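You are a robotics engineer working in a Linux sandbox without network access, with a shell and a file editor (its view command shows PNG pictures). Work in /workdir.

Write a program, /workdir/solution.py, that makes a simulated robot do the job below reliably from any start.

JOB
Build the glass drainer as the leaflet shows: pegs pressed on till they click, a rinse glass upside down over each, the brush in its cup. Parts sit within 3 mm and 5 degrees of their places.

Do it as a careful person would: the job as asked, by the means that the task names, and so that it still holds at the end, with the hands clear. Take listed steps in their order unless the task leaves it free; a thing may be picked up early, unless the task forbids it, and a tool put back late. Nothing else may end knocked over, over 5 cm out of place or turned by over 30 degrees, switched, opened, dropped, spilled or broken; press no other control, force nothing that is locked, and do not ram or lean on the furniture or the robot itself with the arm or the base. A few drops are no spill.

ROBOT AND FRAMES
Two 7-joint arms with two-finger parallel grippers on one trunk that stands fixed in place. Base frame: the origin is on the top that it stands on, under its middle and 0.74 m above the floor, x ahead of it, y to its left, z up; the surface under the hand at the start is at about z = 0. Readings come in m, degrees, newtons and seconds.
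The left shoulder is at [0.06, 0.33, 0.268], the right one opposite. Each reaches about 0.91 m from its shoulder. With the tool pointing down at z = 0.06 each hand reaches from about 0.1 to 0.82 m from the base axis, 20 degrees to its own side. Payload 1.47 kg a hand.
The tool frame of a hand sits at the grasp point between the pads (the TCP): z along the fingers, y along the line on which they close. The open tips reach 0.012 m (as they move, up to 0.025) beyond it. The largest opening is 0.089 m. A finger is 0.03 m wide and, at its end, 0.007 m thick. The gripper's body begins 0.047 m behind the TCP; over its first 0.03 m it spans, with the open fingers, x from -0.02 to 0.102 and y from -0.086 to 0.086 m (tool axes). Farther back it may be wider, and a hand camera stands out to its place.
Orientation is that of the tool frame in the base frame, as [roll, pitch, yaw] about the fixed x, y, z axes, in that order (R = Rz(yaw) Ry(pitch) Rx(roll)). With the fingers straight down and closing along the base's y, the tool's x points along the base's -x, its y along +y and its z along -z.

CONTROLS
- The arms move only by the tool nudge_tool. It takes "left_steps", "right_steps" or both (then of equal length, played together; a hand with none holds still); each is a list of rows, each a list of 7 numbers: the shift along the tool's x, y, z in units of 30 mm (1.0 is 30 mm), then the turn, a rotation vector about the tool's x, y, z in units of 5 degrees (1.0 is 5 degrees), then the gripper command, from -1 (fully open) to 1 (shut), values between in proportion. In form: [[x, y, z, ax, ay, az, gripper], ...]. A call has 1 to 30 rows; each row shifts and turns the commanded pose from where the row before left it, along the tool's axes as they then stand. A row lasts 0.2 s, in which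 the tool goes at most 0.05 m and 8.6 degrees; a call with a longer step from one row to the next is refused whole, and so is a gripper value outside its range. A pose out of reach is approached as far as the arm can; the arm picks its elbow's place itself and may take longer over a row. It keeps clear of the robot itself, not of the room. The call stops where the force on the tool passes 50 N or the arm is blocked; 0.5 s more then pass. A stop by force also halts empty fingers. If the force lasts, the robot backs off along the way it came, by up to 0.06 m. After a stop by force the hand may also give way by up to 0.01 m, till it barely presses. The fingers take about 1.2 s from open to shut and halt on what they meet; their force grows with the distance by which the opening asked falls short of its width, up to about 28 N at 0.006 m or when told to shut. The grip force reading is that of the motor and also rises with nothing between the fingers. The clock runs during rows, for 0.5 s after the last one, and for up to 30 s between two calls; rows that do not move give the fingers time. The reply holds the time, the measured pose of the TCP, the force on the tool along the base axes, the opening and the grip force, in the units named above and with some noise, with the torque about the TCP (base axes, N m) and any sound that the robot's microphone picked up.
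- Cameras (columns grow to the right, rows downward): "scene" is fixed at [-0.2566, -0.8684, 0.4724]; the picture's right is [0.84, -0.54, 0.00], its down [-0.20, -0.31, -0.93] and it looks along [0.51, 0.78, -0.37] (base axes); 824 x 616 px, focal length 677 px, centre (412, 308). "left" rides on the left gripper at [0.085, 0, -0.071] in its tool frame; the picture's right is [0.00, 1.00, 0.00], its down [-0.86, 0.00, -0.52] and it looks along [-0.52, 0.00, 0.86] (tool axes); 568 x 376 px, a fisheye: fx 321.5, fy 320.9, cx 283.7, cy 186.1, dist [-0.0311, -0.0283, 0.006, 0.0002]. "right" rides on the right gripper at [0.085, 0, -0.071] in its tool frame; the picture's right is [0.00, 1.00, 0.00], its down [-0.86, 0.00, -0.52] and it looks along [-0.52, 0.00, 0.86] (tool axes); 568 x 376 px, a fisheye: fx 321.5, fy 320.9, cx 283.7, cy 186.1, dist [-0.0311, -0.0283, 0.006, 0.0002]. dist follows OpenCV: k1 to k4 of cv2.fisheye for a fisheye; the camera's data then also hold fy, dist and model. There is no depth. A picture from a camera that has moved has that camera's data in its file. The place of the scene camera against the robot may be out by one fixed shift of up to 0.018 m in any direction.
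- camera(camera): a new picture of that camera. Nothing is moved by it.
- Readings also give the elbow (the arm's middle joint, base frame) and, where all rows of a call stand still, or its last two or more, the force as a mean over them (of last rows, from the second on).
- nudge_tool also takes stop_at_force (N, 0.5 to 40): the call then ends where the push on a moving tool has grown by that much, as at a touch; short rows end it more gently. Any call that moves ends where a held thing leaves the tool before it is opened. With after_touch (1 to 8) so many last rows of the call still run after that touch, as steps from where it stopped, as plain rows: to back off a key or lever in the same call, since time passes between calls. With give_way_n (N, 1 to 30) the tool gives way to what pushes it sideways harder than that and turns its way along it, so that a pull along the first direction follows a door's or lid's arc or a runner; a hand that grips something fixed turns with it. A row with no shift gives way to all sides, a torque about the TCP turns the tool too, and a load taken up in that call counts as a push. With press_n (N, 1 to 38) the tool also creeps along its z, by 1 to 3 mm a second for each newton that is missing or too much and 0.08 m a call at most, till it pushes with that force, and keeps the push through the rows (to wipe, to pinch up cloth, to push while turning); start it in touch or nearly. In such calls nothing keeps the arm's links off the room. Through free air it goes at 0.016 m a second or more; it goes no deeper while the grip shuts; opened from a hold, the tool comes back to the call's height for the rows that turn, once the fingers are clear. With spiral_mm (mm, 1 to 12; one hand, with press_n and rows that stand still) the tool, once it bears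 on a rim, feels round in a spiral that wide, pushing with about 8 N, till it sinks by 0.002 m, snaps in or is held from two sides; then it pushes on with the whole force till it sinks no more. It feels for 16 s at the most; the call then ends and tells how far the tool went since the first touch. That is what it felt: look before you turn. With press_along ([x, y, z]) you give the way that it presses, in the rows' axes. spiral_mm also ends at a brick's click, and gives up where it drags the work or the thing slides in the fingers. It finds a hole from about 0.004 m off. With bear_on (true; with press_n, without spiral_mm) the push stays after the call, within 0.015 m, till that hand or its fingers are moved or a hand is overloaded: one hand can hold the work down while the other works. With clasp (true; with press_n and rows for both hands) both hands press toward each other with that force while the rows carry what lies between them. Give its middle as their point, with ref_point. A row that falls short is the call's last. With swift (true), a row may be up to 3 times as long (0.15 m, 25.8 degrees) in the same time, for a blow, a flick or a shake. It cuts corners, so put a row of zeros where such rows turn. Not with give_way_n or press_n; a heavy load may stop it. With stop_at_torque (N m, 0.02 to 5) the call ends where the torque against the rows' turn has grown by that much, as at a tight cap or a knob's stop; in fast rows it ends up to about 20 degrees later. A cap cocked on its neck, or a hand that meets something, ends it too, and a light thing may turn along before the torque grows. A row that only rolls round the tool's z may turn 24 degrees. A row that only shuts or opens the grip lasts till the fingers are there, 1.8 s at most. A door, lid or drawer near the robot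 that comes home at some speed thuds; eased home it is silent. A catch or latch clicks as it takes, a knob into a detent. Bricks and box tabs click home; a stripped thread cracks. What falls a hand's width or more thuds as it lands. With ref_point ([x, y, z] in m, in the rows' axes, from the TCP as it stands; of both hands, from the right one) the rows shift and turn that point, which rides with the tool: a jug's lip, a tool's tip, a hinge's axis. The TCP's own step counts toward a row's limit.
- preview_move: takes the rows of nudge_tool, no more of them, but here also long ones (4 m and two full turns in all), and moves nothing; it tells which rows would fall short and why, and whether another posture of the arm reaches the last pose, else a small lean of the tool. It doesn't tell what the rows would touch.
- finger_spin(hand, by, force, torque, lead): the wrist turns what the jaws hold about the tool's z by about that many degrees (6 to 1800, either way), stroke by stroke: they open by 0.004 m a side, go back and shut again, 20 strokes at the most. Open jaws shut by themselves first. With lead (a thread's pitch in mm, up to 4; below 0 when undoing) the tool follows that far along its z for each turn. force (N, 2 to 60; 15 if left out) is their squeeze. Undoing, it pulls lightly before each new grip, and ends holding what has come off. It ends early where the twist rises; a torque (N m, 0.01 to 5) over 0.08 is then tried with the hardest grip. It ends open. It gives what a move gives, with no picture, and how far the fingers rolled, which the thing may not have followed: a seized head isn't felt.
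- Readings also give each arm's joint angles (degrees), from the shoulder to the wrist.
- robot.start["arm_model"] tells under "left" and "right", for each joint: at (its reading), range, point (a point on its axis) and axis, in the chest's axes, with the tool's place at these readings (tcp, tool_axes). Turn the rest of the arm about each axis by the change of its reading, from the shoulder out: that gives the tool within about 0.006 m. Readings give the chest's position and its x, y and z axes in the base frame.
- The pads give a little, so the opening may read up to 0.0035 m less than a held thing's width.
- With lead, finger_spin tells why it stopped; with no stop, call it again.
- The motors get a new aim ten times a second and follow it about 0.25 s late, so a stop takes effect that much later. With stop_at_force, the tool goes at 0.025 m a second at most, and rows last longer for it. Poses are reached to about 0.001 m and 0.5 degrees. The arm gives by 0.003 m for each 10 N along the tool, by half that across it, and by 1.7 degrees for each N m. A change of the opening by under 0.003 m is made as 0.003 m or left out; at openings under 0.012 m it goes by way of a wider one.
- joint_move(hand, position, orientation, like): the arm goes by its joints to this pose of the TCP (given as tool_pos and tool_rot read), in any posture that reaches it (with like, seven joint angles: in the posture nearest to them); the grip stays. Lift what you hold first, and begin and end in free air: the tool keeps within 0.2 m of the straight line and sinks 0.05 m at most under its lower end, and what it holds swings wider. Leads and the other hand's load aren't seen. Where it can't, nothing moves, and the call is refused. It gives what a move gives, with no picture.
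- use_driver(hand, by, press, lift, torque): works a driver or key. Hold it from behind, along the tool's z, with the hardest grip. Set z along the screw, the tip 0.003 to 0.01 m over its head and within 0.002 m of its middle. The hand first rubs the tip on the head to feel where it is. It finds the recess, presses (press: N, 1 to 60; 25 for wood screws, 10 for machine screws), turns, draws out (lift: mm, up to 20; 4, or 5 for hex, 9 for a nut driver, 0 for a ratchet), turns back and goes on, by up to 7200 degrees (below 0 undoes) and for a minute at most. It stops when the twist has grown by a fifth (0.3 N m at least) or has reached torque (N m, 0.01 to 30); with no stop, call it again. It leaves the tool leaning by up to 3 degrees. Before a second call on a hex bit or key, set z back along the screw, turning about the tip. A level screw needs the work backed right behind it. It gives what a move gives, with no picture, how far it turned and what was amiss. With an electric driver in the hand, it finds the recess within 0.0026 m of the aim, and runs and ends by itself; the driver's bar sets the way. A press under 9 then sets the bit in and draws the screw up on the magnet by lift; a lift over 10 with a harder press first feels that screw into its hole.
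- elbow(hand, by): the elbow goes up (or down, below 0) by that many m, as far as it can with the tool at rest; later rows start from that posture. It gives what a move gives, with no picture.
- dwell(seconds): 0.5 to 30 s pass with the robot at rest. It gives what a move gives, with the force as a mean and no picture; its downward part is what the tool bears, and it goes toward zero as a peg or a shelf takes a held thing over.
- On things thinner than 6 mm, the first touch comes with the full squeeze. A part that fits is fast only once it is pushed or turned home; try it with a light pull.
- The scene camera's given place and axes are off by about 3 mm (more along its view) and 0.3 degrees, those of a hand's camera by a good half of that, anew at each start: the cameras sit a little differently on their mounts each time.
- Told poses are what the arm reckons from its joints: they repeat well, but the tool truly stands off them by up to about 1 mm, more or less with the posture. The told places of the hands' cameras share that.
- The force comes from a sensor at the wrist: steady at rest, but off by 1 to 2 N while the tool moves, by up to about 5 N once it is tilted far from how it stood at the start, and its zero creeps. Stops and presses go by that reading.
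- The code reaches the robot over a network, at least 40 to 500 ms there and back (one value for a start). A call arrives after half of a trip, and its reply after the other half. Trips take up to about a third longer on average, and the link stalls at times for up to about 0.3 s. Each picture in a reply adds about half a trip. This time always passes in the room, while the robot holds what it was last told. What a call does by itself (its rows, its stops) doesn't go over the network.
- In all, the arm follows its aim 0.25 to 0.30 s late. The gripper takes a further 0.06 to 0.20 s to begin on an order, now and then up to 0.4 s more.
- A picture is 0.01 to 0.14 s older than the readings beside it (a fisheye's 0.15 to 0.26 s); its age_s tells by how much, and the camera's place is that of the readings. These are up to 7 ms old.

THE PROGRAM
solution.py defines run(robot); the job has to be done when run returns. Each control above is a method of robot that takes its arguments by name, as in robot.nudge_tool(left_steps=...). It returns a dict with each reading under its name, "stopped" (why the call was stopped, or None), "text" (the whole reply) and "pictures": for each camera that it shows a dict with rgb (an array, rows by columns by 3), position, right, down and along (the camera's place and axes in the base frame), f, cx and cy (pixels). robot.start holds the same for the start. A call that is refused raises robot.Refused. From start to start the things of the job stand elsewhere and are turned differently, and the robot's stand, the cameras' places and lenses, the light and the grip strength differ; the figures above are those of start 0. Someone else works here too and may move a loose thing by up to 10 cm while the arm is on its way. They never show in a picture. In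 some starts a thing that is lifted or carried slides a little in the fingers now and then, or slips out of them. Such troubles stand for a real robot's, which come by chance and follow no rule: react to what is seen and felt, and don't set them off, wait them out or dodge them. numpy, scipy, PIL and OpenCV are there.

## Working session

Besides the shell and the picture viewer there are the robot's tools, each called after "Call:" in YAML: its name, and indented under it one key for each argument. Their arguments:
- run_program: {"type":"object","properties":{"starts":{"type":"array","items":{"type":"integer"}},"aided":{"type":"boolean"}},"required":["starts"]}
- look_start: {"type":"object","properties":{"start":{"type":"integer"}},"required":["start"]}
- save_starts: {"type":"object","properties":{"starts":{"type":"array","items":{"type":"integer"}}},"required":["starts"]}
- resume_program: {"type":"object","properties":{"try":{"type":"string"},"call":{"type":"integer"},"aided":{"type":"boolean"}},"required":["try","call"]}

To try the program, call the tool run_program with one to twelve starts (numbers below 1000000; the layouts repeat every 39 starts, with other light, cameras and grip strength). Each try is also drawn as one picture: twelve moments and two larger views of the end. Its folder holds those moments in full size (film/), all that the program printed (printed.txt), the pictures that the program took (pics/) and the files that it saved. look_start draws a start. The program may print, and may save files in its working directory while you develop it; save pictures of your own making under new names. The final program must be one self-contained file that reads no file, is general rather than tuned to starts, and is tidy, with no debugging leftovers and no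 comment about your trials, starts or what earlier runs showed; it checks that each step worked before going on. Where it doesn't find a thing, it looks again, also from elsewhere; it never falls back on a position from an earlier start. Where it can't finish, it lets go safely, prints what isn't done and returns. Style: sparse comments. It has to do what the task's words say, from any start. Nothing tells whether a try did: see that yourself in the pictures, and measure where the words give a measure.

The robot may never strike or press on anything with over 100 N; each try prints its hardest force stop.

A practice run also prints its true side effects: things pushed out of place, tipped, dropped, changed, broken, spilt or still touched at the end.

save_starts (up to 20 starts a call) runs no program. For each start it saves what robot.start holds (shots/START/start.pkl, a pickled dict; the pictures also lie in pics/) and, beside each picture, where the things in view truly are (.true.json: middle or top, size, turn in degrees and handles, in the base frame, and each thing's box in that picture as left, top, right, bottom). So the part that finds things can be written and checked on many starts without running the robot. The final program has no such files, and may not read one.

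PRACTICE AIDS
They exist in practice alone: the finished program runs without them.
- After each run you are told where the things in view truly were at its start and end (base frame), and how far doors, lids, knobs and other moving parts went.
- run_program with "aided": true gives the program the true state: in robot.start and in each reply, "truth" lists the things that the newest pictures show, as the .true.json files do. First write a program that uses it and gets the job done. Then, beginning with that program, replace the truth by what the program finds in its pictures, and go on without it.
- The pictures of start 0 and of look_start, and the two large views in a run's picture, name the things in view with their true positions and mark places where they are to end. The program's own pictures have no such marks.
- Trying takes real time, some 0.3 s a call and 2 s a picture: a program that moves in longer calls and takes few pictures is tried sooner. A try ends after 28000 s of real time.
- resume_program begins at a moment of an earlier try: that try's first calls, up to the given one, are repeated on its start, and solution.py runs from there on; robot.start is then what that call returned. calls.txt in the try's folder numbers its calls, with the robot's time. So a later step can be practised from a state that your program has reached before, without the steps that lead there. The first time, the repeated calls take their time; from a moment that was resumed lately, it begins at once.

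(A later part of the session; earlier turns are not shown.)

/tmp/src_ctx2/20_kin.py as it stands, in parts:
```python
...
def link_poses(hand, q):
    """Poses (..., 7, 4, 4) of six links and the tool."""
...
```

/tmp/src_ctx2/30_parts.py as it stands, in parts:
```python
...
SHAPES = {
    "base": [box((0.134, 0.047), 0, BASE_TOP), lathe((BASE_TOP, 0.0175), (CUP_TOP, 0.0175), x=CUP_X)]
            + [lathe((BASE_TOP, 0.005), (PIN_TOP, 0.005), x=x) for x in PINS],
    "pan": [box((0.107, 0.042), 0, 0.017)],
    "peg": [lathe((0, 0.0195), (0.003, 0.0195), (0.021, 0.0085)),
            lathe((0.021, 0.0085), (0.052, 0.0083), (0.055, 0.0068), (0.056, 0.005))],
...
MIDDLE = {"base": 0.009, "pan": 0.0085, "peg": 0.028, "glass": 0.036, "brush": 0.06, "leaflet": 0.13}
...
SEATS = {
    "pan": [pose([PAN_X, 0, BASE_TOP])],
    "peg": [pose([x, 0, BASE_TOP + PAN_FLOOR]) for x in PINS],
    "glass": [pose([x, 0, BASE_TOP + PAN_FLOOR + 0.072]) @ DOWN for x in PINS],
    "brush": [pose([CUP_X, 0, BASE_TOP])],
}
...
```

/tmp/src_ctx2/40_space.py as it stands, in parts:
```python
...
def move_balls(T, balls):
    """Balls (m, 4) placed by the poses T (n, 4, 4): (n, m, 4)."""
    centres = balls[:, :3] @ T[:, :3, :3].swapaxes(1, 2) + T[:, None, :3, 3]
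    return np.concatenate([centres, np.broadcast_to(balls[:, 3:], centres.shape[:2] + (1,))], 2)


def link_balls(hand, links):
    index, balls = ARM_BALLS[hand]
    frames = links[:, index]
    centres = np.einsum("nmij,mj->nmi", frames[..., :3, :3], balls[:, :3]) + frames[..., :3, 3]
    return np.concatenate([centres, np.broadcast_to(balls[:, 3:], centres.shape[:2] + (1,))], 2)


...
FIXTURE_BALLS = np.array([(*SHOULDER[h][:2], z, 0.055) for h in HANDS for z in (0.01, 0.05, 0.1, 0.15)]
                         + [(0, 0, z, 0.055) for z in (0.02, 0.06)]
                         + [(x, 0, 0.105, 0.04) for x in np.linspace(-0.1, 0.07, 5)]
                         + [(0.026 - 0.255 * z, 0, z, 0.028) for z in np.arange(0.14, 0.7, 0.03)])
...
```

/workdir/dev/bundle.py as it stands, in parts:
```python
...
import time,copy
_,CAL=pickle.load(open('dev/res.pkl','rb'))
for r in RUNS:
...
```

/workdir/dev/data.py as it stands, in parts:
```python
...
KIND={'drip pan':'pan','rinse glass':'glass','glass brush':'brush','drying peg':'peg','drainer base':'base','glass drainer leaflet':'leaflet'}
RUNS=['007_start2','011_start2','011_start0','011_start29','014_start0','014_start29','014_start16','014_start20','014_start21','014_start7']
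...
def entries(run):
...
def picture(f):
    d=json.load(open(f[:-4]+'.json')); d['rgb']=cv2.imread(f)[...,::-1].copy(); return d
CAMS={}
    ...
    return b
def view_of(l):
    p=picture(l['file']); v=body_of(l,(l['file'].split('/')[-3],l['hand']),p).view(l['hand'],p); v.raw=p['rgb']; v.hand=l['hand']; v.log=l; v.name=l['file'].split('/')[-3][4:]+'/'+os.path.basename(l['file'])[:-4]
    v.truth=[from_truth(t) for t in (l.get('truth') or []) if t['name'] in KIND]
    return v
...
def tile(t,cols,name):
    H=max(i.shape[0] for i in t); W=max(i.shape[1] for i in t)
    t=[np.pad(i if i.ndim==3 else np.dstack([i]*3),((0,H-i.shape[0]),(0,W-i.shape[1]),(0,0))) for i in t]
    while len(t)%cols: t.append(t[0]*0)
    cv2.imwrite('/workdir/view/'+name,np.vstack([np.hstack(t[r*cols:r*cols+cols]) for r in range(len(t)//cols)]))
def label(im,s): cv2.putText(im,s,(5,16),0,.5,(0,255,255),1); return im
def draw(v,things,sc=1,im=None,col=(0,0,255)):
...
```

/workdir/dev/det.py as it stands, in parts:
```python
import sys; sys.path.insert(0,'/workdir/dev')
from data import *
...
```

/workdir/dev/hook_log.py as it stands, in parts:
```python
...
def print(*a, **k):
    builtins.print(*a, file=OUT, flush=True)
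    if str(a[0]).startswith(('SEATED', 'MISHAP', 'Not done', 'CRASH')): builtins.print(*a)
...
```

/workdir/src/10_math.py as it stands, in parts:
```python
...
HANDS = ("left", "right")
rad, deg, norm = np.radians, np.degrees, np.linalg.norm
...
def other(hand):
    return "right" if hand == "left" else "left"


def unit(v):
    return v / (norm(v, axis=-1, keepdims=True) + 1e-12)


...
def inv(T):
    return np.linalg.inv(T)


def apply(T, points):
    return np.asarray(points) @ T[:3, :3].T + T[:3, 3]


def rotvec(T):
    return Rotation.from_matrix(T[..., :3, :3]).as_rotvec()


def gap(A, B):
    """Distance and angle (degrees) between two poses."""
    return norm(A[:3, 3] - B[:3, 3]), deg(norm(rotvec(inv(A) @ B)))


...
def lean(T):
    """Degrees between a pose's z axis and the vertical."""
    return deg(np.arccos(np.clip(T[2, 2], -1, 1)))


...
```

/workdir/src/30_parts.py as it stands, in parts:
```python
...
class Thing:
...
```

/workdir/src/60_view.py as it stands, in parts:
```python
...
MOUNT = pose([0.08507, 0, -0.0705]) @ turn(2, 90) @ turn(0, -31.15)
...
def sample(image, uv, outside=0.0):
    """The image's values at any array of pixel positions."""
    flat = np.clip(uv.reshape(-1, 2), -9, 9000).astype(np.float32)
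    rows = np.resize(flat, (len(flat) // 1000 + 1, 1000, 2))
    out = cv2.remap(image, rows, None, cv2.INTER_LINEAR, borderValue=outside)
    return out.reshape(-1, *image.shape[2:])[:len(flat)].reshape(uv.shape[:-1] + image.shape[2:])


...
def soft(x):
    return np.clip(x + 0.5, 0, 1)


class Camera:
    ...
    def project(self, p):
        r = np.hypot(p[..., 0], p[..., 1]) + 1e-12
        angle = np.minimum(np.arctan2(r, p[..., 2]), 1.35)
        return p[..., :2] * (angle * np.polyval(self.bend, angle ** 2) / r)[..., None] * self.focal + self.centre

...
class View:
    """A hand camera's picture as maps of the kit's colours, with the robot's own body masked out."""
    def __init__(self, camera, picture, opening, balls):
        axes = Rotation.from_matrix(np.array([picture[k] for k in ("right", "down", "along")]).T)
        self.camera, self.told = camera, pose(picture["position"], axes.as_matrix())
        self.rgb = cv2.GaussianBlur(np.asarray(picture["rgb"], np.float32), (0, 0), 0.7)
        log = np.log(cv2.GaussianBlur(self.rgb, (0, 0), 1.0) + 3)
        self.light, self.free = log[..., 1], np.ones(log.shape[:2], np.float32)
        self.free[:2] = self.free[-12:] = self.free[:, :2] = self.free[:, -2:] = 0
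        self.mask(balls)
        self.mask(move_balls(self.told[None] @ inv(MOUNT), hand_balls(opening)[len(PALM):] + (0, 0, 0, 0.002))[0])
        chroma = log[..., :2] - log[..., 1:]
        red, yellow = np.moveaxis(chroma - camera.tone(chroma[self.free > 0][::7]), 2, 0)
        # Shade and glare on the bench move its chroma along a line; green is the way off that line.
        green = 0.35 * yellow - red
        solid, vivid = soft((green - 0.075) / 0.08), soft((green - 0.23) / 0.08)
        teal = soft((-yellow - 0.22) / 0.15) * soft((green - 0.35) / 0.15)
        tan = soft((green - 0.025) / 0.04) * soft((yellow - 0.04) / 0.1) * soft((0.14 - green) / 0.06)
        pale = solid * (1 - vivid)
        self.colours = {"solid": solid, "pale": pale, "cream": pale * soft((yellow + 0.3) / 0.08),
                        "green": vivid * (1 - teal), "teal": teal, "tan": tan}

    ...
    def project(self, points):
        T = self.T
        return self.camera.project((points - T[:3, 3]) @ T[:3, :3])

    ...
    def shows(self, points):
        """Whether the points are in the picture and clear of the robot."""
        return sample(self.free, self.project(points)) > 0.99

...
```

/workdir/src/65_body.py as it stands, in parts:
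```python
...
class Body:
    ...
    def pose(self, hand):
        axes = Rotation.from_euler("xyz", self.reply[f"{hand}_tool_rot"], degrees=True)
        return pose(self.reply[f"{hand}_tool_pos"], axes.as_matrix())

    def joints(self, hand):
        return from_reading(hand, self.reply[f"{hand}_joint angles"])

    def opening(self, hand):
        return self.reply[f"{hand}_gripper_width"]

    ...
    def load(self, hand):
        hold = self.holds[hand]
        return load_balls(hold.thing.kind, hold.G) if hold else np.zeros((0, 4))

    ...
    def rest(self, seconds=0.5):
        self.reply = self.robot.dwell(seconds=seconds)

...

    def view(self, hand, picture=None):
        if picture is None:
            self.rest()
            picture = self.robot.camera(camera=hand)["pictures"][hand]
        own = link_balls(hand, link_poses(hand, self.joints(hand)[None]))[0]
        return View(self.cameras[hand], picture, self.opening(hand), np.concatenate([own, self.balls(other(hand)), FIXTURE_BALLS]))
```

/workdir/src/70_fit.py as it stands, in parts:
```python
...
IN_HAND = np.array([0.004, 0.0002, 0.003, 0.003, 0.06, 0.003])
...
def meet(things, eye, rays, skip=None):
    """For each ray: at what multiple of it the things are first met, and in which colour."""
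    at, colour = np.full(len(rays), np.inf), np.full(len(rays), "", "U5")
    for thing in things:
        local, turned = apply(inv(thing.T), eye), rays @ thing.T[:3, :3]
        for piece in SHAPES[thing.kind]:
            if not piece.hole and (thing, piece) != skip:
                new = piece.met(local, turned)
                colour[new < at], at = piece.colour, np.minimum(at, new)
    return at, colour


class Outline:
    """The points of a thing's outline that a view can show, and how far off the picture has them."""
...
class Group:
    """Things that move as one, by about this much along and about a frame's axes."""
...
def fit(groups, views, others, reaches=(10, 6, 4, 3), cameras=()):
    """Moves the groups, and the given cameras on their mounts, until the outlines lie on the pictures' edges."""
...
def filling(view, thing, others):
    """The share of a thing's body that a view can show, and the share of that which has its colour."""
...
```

View /workdir/view/a.jpg

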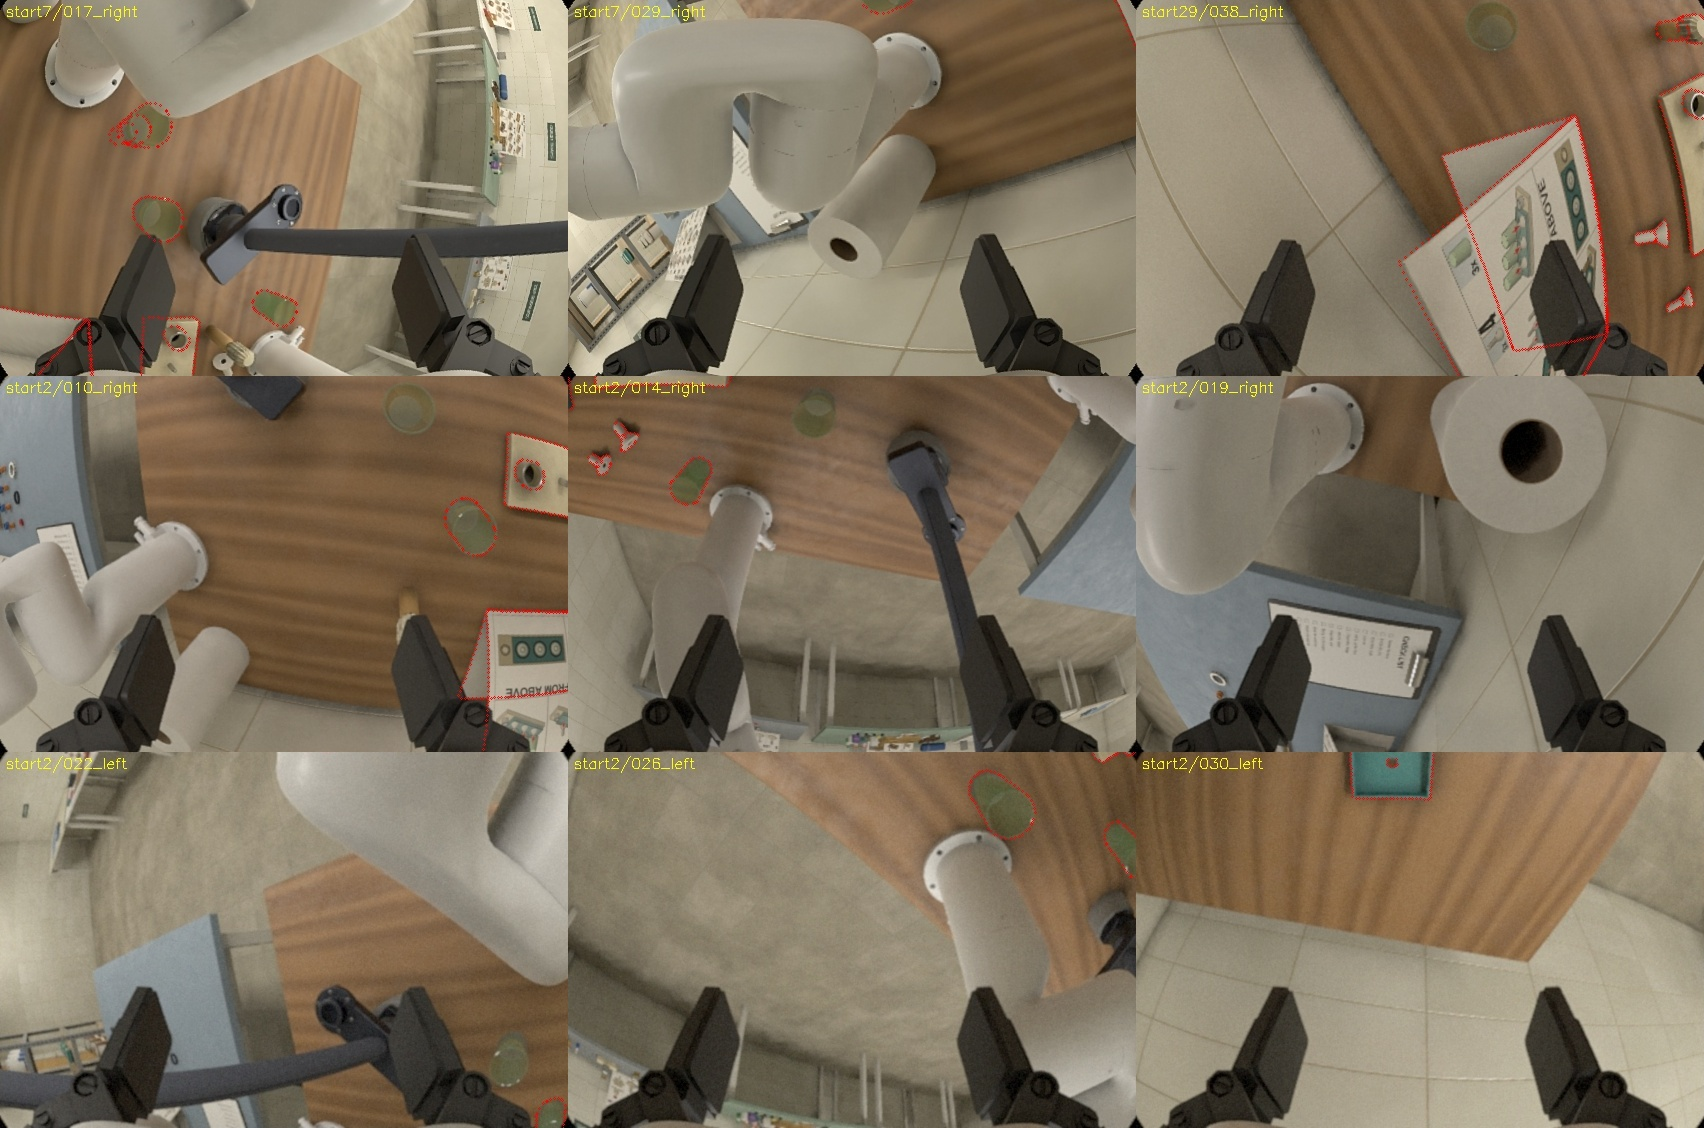

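```bash
cd /workdir; cat > /tmp/a.py <<'E'
import sys; sys.path.insert(0,'/workdir/dev')
from data import *
_,CAL=pickle.load(open('dev/res.pkl','rb'))
D={}
for r in RUNS[1:]:
    for l in entries(r):
        if any(l['holds'].values()): continue
        v=view_of(l); v.camera.error=CAL[r][l['hand']]
        log=np.log(cv2.GaussianBlur(v.rgb,(0,0),1.)+3); ch=log[...,:2]-log[...,1:]-np.median(v.camera.tones or [(.34,.51)],0); F=np.dstack([.35*ch[...,1]-ch[...,0],ch[...,1]]).astype(np.float32)
        for t in v.truth:
            if t.kind in('glass','base','brush','peg') and (t.kind=='base' or t.up<.003) and norm(t.middle-v.eye)<.7:
                P=apply(t.T,SHAPES[t.kind][0].inner); k=v.shows(P)&np.isinf(meet([o for o in v.truth if o is not t],v.eye,P-v.eye)[0])
                key=t.kind+('_top' if t.kind=='glass' and unit(v.eye-t.middle)[2]>.95 else '')
                D.setdefault(key,[]).append(sample(F,v.project(P))[k])
im=np.zeros((700,800,3),np.uint8); rng=np.random.default_rng(0)
col=dict(base=(0,255,255),peg=(255,255,255),glass=(0,160,0),brush=(255,0,255),glass_top=(0,80,255))
for k in col:
    d=np.concatenate(D[k]); print(k,len(d),np.percentile(d,[5,25,50,75,95],axis=0).T.round(2).tolist()); d=d[rng.integers(len(d),size=2500)]
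    for x,y in d: cv2.circle(im,(int(x*1200+40),int(300-y*800)),1,col[k],-1)
for g in np.arange(-.5,.7,.05): cv2.putText(im,'%.2f'%g,(int(g*1200+25),690),0,.4,(200,200,200)); cv2.putText(im,'%.2f'%g,(2,int(304-g*800)),0,.4,(200,200,200))
tile([im],1,'a.png')
E
python3 /tmp/a.py
```

```text
base 1869 [[0.13, 0.16, 0.16, 0.17, 0.2], [-0.25, -0.21, -0.19, -0.16, -0.03]]
peg 8724 [[0.1, 0.13, 0.14, 0.15, 0.17], [-0.39, -0.36, -0.33, -0.28, -0.21]]
glass 5816 [[0.2, 0.26, 0.32, 0.45, 0.55], [-0.15, -0.06, 0.0, 0.06, 0.15]]
brush 1836 [[0.11, 0.15, 0.16, 0.17, 0.18], [-0.27, -0.23, -0.2, -0.14, -0.05]]
glass_top 428 [[0.15, 0.2, 0.23, 0.26, 0.31], [-0.17, -0.12, -0.06, 0.03, 0.14]]
```

View /workdir/view/a.png

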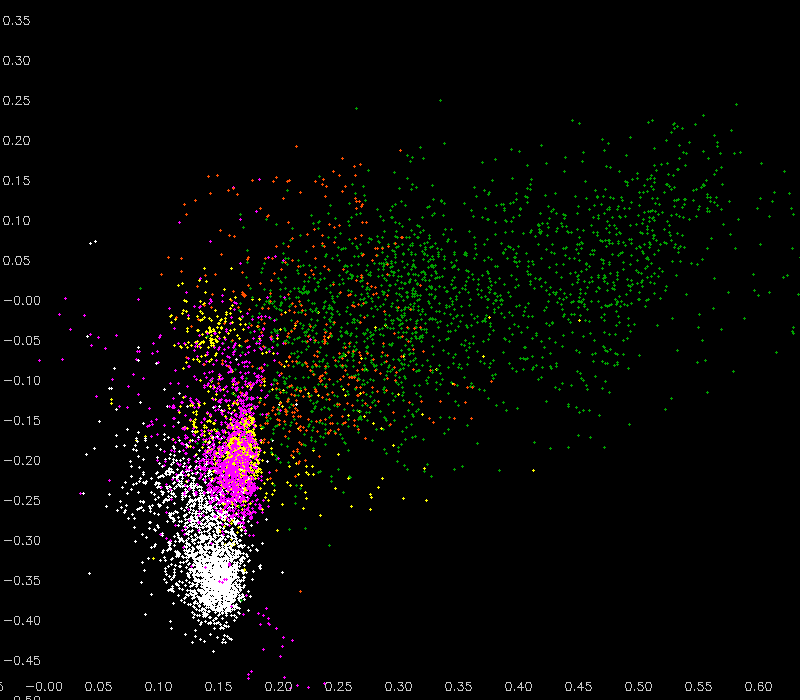

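```bash
cd /workdir; python3 - <<'E'
s=open('src/60_view.py').read()
s=s.replace('''        solid, vivid = soft((green - 0.075) / 0.08), soft((green - 0.23) / 0.08)
''','''        solid, vivid = soft((green - 0.075) / 0.08), soft((green + 0.25 * yellow - 0.16) / 0.05)
''').replace("pale = solid * (1 - vivid)","pale = solid * soft((0.23 - green) / 0.06)")
open('src/60_view.py','w').write(s)
s=open('src/70_fit.py').read()
s=s.replace('''        for piece in SHAPES[thing.kind]:
            points, out = piece.outline''','''        for piece in SHAPES[thing.kind]:
            if piece.hole and thing.seat is not None:
                continue
            points, out = piece.outline''')
open('src/70_fit.py','w').write(s)
s=open('src/65_body.py').read()
a=s.index("    def view(")
s=s[:a]+'''    def picture(self, hand):
        self.rest()
        return self.robot.camera(camera=hand)["pictures"][hand]

    def view(self, hand, picture, mask_load=True):
        links = link_poses(hand, self.joints(hand)[None])
        balls = [link_balls(hand, links)[0], self.balls(other(hand)), FIXTURE_BALLS]
        balls += [move_balls(links[:, 6], self.load(hand) + (0, 0, 0, 0.003))[0]] * mask_load
        return View(self.cameras[hand], picture, self.opening(hand), np.concatenate(balls))
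'''
open('src/65_body.py','w').write(s)
s=open('dev/data.py').read()
s=s.replace("def view_of(l):","def view_of(l,mask=True):").replace(".view(l['hand'],p);",".view(l['hand'],p,mask);")
s+='''
def selfcal(r):
    L=entries(r); k=next((i for i,l in enumerate(L) if l['who'][1] not in('begin','look')),len(L))
    V=[view_of(l) for l in L[:k]]; tr=[]
    for v in V:
        for t in v.truth:
            if not any(norm(t.middle-o.middle)<.02 and o.kind==t.kind for o in tr): tr.append(t)
    th=[Thing(t.kind,t.T.copy()) for t in tr]
    fit([Group([t]) for t in th],V,th,cameras=[CAMS[r,h] for h in HANDS])
    return L[k:],th
'''
open('dev/data.py','w').write(s)
E
cat > dev/single.py <<'E'
import sys; sys.path.insert(0,'/workdir/dev')
from data import *
rng=np.random.default_rng(0); E={}; ims=[]
f=lambda x:np.round(np.array(x)*1000,1).tolist()
for r in RUNS[4:]:
    L,th=selfcal(r); base0=[t for t in th if t.kind=='base'][0]
    for l in L:
        h=l['hand']; v=view_of(l); tool=v.told@inv(MOUNT); hold=l['holds'][h]
        for t in v.truth:
            if t.kind!='base' and t.up>.01: t.seat=0
        if l['who'][1]=='confirm':
            t=min(v.truth,key=lambda t:norm(np.cross(t.middle-tool[:3,3],tool[:3,2])) if t.kind not in('base','leaflet') else 9)
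            T=t.T; t.T=pose([*rng.normal(size=2)*.002,0])@T; fit([Group([t])],[v],v.truth)
            e=apply(t.T@inv(T),apply(T,MIDDLE[t.kind]*Z))-apply(T,MIDDLE[t.kind]*Z)
            E.setdefault((t.kind,t.rest),[]).append([*(e@tool[:3,:3]*1000),norm(e)*1000,gap(T,t.T)[1] if t.rest or t.kind=='pan' else 0])
        if l['who'][1]=='seat' and not(hold and hold[0]=='pan'):
            b=[t for t in v.truth if t.kind=='base'][0]; T=b.T; grp=[b]
            for k,_,s in l['things']:
                if s is not None: n=Thing(k,T@SEATS[k][s]); n.seat=s; grp.append(n)
            oth=[t for t in v.truth if t.seat is None and t is not b]+grp
            use=[t for t in grp if t.kind in('base','pan','peg')]
            D=pose([*rng.normal(size=2)*.002,0])
            for t in use: t.T=D@t.T
            fit([Group(use,pose(tool[:3,3]*(1,1,0)),np.array([.003,.003,0,0,0,.02]))],[v],oth)
            p=tool[:3,3]*(1,1,0); e=apply(b.T@inv(T),p)-p; e0=apply(base0.T@inv(T),p)-p
            print(v.name,'base',hold and hold[0],f(e@T[:3,:2]),'%.1f'%deg(rotvec(b.T@inv(T))[2]),'survey',f(e0@T[:3,:2]))
            ims.append(label(draw(v,grp),v.name))
        if hold:
            v=view_of(l,False); t=Thing(hold[0],tool@inv(hold[1])); T=t.T; m0=t.middle
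            tr=min((x for x in l['truth'] if KIND.get(x['name'])==t.kind),key=lambda x:norm(x['centre']-m0))
            oth=[x for x in v.truth if norm(x.middle-m0)>.02]
            fit([Group([t],tool,IN_HAND)],[v],oth); O=Outline(v,t,oth)
            print(v.name,l['who'][1],t.kind,'told',f((m0-tr['centre'])@tool[:3,:3]),'fit',f((t.middle-tr['centre'])@tool[:3,:3]),'tilt %.0f %.1f %.1f'%(tr['tilt'],lean(T),lean(t.T)),'share %.2f match %.2f'%(len(O.matched)/O.whole,O.matched.mean()),'fill %.2f %.2f'%filling(v,t,[]))
for k,e in E.items(): e=np.array(e); print(k,len(e),'mean',e.mean(0).round(1),'sd',e.std(0).round(1),'max',abs(e).max(0).round(1))
tile(ims[:16],4,'a.jpg')
E
python3 dev/single.py > /tmp/o1; grep -v ' take ' /tmp/o1
```

```text
Traceback (most recent call last):
  File "/workdir/dev/single.py", line 10, in <module>
    if t.kind!='base' and t.up>.01: t.seat=0
                          ^^^^
AttributeError: 'Thing' object has no attribute 'up'
```

```bash
cd /workdir; sed -i "s/if t.kind!='base' and t.up>.01/if t.kind not in('base','leaflet') and t.up>.01/" dev/single.py; python3 dev/single.py > /tmp/o1; grep -v ' take ' /tmp/o1 | sed 's/start//'
```

```text
0/095_right seat pan told [-0.0, -0.2, -1.2] fit [-1.3, -0.1, 1.6] tilt 0 0.3 0.3 share 0.54 match 0.58 fill 0.28 0.97
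0/102_right base None [-1.3, -0.9] -0.0 survey [0.7, 0.0]
0/160_left base peg [0.2, -0.7] 0.1 survey [0.7, 0.2]
0/160_left seat peg told [0.8, 0.6, 0.3] fit [-0.1, 0.6, -0.6] tilt 0 0.2 0.2 share 0.43 match 0.95 fill 0.56 1.00
0/167_left base None [-0.1, -0.5] 0.1 survey [0.7, 0.2]
0/247_left base peg [0.4, -0.5] 0.1 survey [0.7, 0.0]
0/247_left seat peg told [0.2, 0.5, 1.2] fit [-0.6, 0.5, -0.5] tilt 0 0.2 0.7 share 0.43 match 0.95 fill 0.52 0.99
0/253_left base None [-0.9, -0.5] 0.0 survey [0.7, 0.0]
0/328_left base peg [-1.0, -0.4] -0.0 survey [0.7, -0.1]
0/328_left seat peg told [1.0, 0.3, -0.3] fit [0.4, 0.3, -1.1] tilt 0 0.1 0.2 share 0.43 match 0.90 fill 0.56 0.99
0/334_left base None [-1.1, -0.6] 0.0 survey [0.7, -0.1]
0/365_right hand_over glass told [-0.1, -0.5, -0.1] fit [-2.1, -0.3, 0.4] tilt 52 51.5 51.5 share 0.41 match 0.90 fill 0.41 0.91
0/382_left base glass [0.2, -0.5] -0.1 survey [0.7, 0.2]
0/382_left seat glass told [-0.6, 1.2, -0.1] fit [-0.1, 1.2, -1.3] tilt 180 179.9 179.2 share 0.69 match 0.94 fill 1.00 0.94
0/388_left base None [0.2, -0.5] 0.1 survey [0.7, 0.2]
0/424_right hand_over glass told [-0.0, 0.4, -0.4] fit [-0.6, 0.7, -0.3] tilt 49 49.1 50.0 share 0.60 match 0.91 fill 0.72 0.99
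0/438_left base glass [0.5, -0.3] -0.1 survey [0.7, 0.0]
0/438_left seat glass told [1.3, 1.2, 0.4] fit [0.0, 1.3, -0.8] tilt 179 179.8 179.8 share 0.67 match 0.95 fill 1.00 0.97
0/444_left base None [-0.6, -0.2] 0.1 survey [0.7, 0.0]
0/472_left hand_over glass told [-0.3, 0.4, -0.8] fit [-0.1, 0.4, -1.1] tilt 82 81.9 81.8 share 0.48 match 0.95 fill 0.59 0.81
0/489_right base glass [-0.5, 1.3] 0.0 survey [0.7, -0.1]
0/489_right seat glass told [0.3, 0.6, -1.7] fit [1.2, 0.9, -2.2] tilt 180 179.7 179.4 share 0.68 match 0.83 fill 1.00 0.99
0/495_right base None [-0.4, 1.4] -0.1 survey [0.7, -0.1]
0/513_right base brush [0.1, -0.5] 0.1 survey [0.7, 0.3]
0/513_right seat brush told [0.2, 0.5, -0.3] fit [-1.3, 0.6, -0.4] tilt 1 0.2 1.1 share 0.97 match 0.80 fill 0.78 1.00
0/519_right base None [-0.0, -0.3] -0.1 survey [0.7, 0.3]
29/098_left seat pan told [-0.3, -0.8, 0.4] fit [-1.0, -0.9, 0.9] tilt 0 0.1 0.2 share 0.54 match 0.93 fill 0.69 1.00
29/105_left base None [-1.5, 0.4] 0.2 survey [5.2, -1.1]
29/170_left base peg [-1.0, 0.4] -0.2 survey [5.1, -2.4]
29/170_left seat peg told [-1.1, -0.6, 0.5] fit [-0.9, -0.7, -0.7] tilt 0 0.1 0.7 share 0.42 match 0.98 fill 0.56 1.00
29/178_left base None [-0.6, 0.3] -0.1 survey [5.1, -2.3]
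16/116_left seat pan told [-1.0, 0.4, 0.2] fit [-1.5, 1.0, 0.7] tilt 0 0.1 0.3 share 0.53 match 0.89 fill 0.34 1.00
16/123_left base None [-1.2, 1.1] -0.3 survey [1.2, 0.1]
16/201_right base peg [-0.2, 0.2] -0.1 survey [1.2, 0.1]
16/201_right seat peg told [-0.1, 0.8, 1.3] fit [-0.6, 0.7, 0.1] tilt 0 0.2 0.8 share 0.41 match 0.99 fill 0.52 1.00
16/208_right base None [1.1, -0.0] -0.1 survey [1.2, 0.1]
16/316_right base peg [1.6, 0.1] -0.1 survey [1.2, 0.1]
16/316_right seat peg told [-0.8, 0.6, 0.0] fit [-1.1, 0.5, -0.6] tilt 0 0.1 0.1 share 0.36 match 0.95 fill 0.55 0.99
16/323_right base None [1.9, 0.1] -0.2 survey [1.2, 0.1]
20/076_left seat pan told [-0.2, -0.2, -0.8] fit [-0.3, -0.0, -0.1] tilt 0 0.0 0.2 share 0.53 match 0.85 fill 0.28 1.00
20/083_left base None [-1.4, 1.1] -0.1 survey [1.1, 0.1]
20/155_right base peg [-0.8, 0.1] -0.4 survey [1.1, 0.1]
20/155_right seat peg told [-0.5, -0.1, -0.9] fit [-0.6, -0.2, -1.1] tilt 0 0.1 0.1 share 0.42 match 0.96 fill 0.58 0.99
20/162_right base None [0.5, 0.1] -0.2 survey [1.1, 0.1]
20/229_right base peg [-3.6, 0.1] -0.2 survey [1.1, 0.1]
20/229_right seat peg told [-0.8, 0.5, -0.3] fit [-0.3, 0.4, -0.7] tilt 0 0.1 0.4 share 0.37 match 0.96 fill 0.56 0.96
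20/236_right base None [1.1, -0.1] -0.1 survey [1.1, 0.1]
20/289_right base peg [1.4, -0.2] -0.1 survey [1.1, 0.2]
20/289_right seat peg told [0.5, 0.0, 0.1] fit [-0.2, -0.1, -0.6] tilt 0 0.1 0.1 share 0.35 match 0.87 fill 0.55 0.99
20/296_right base None [1.3, -0.3] -0.0 survey [1.1, 0.2]
21/090_left seat pan told [-0.0, 0.4, -0.3] fit [-0.2, 0.7, 0.3] tilt 0 0.1 0.2 share 0.52 match 0.92 fill 0.41 0.84
21/098_left base None [-0.2, -0.9] 0.1 survey [0.4, -0.3]
21/159_left base peg [-0.9, -0.1] -0.0 survey [0.4, -0.3]
21/159_left seat peg told [0.4, -0.7, 0.8] fit [0.6, -0.6, 0.1] tilt 0 0.1 0.5 share 0.43 match 0.96 fill 0.58 0.99
21/166_left base None [-0.4, -0.3] -0.1 survey [0.4, -0.3]
21/224_left base peg [1.0, -0.4] -0.0 survey [0.4, -0.3]
21/224_left seat peg told [1.0, -1.0, 0.6] fit [0.6, -0.9, 0.3] tilt 0 0.1 0.2 share 0.36 match 0.95 fill 0.58 0.98
21/230_left base None [0.4, -0.2] -0.0 survey [0.4, -0.3]
21/319_left base peg [0.4, -0.7] 0.1 survey [0.4, -0.2]
21/319_left seat peg told [-0.1, 0.4, -0.2] fit [-0.4, 0.5, -0.9] tilt 0 0.1 0.5 share 0.44 match 0.94 fill 0.56 0.99
21/325_left base None [-0.2, -0.7] 0.1 survey [0.4, -0.2]
7/119_left seat pan told [-0.3, 0.7, 0.7] fit [-0.4, 0.8, 1.5] tilt 0 0.1 0.2 share 0.54 match 0.87 fill 0.28 0.93
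7/126_left base None [-0.3, -0.4] -0.1 survey [0.5, -0.1]
7/196_right base peg [-2.0, 0.8] 0.0 survey [0.5, 0.1]
7/196_right seat peg told [0.9, 0.3, -0.4] fit [0.9, 0.5, -0.4] tilt 0 0.2 0.1 share 0.43 match 0.90 fill 0.56 1.00
7/203_right base None [-0.7, 1.1] -0.1 survey [0.5, 0.1]
('pan', 0) 12 mean [-0.1  0.4 -0.   0.9  0.3] sd [0.8 0.4 0.  0.4 0.2] max [1.7 1.2 0.  1.7 0.6]
('peg', 102.5) 38 mean [-0.   0.5 -0.1  1.1  0.3] sd [0.8 0.7 0.3 0.5 0.2] max [1.5 1.8 1.  2.  0.6]
('peg', 0) 34 mean [-0.7  0.1  0.   1.   0. ] sd [0.6 0.6 0.  0.4 0. ] max [1.9 1.2 0.  1.9 0. ]
('glass', 0) 10 mean [-0.2  0.8  0.   0.9  0. ] sd [0.3 0.6 0.  0.5 0. ] max [0.8 1.9 0.  1.9 0. ]
('brush', 0) 2 mean [ 0.2  0.9 -0.   0.9  0. ] sd [0.2 0.  0.  0.  0. ] max [0.4 0.9 0.  1.  0. ]
```

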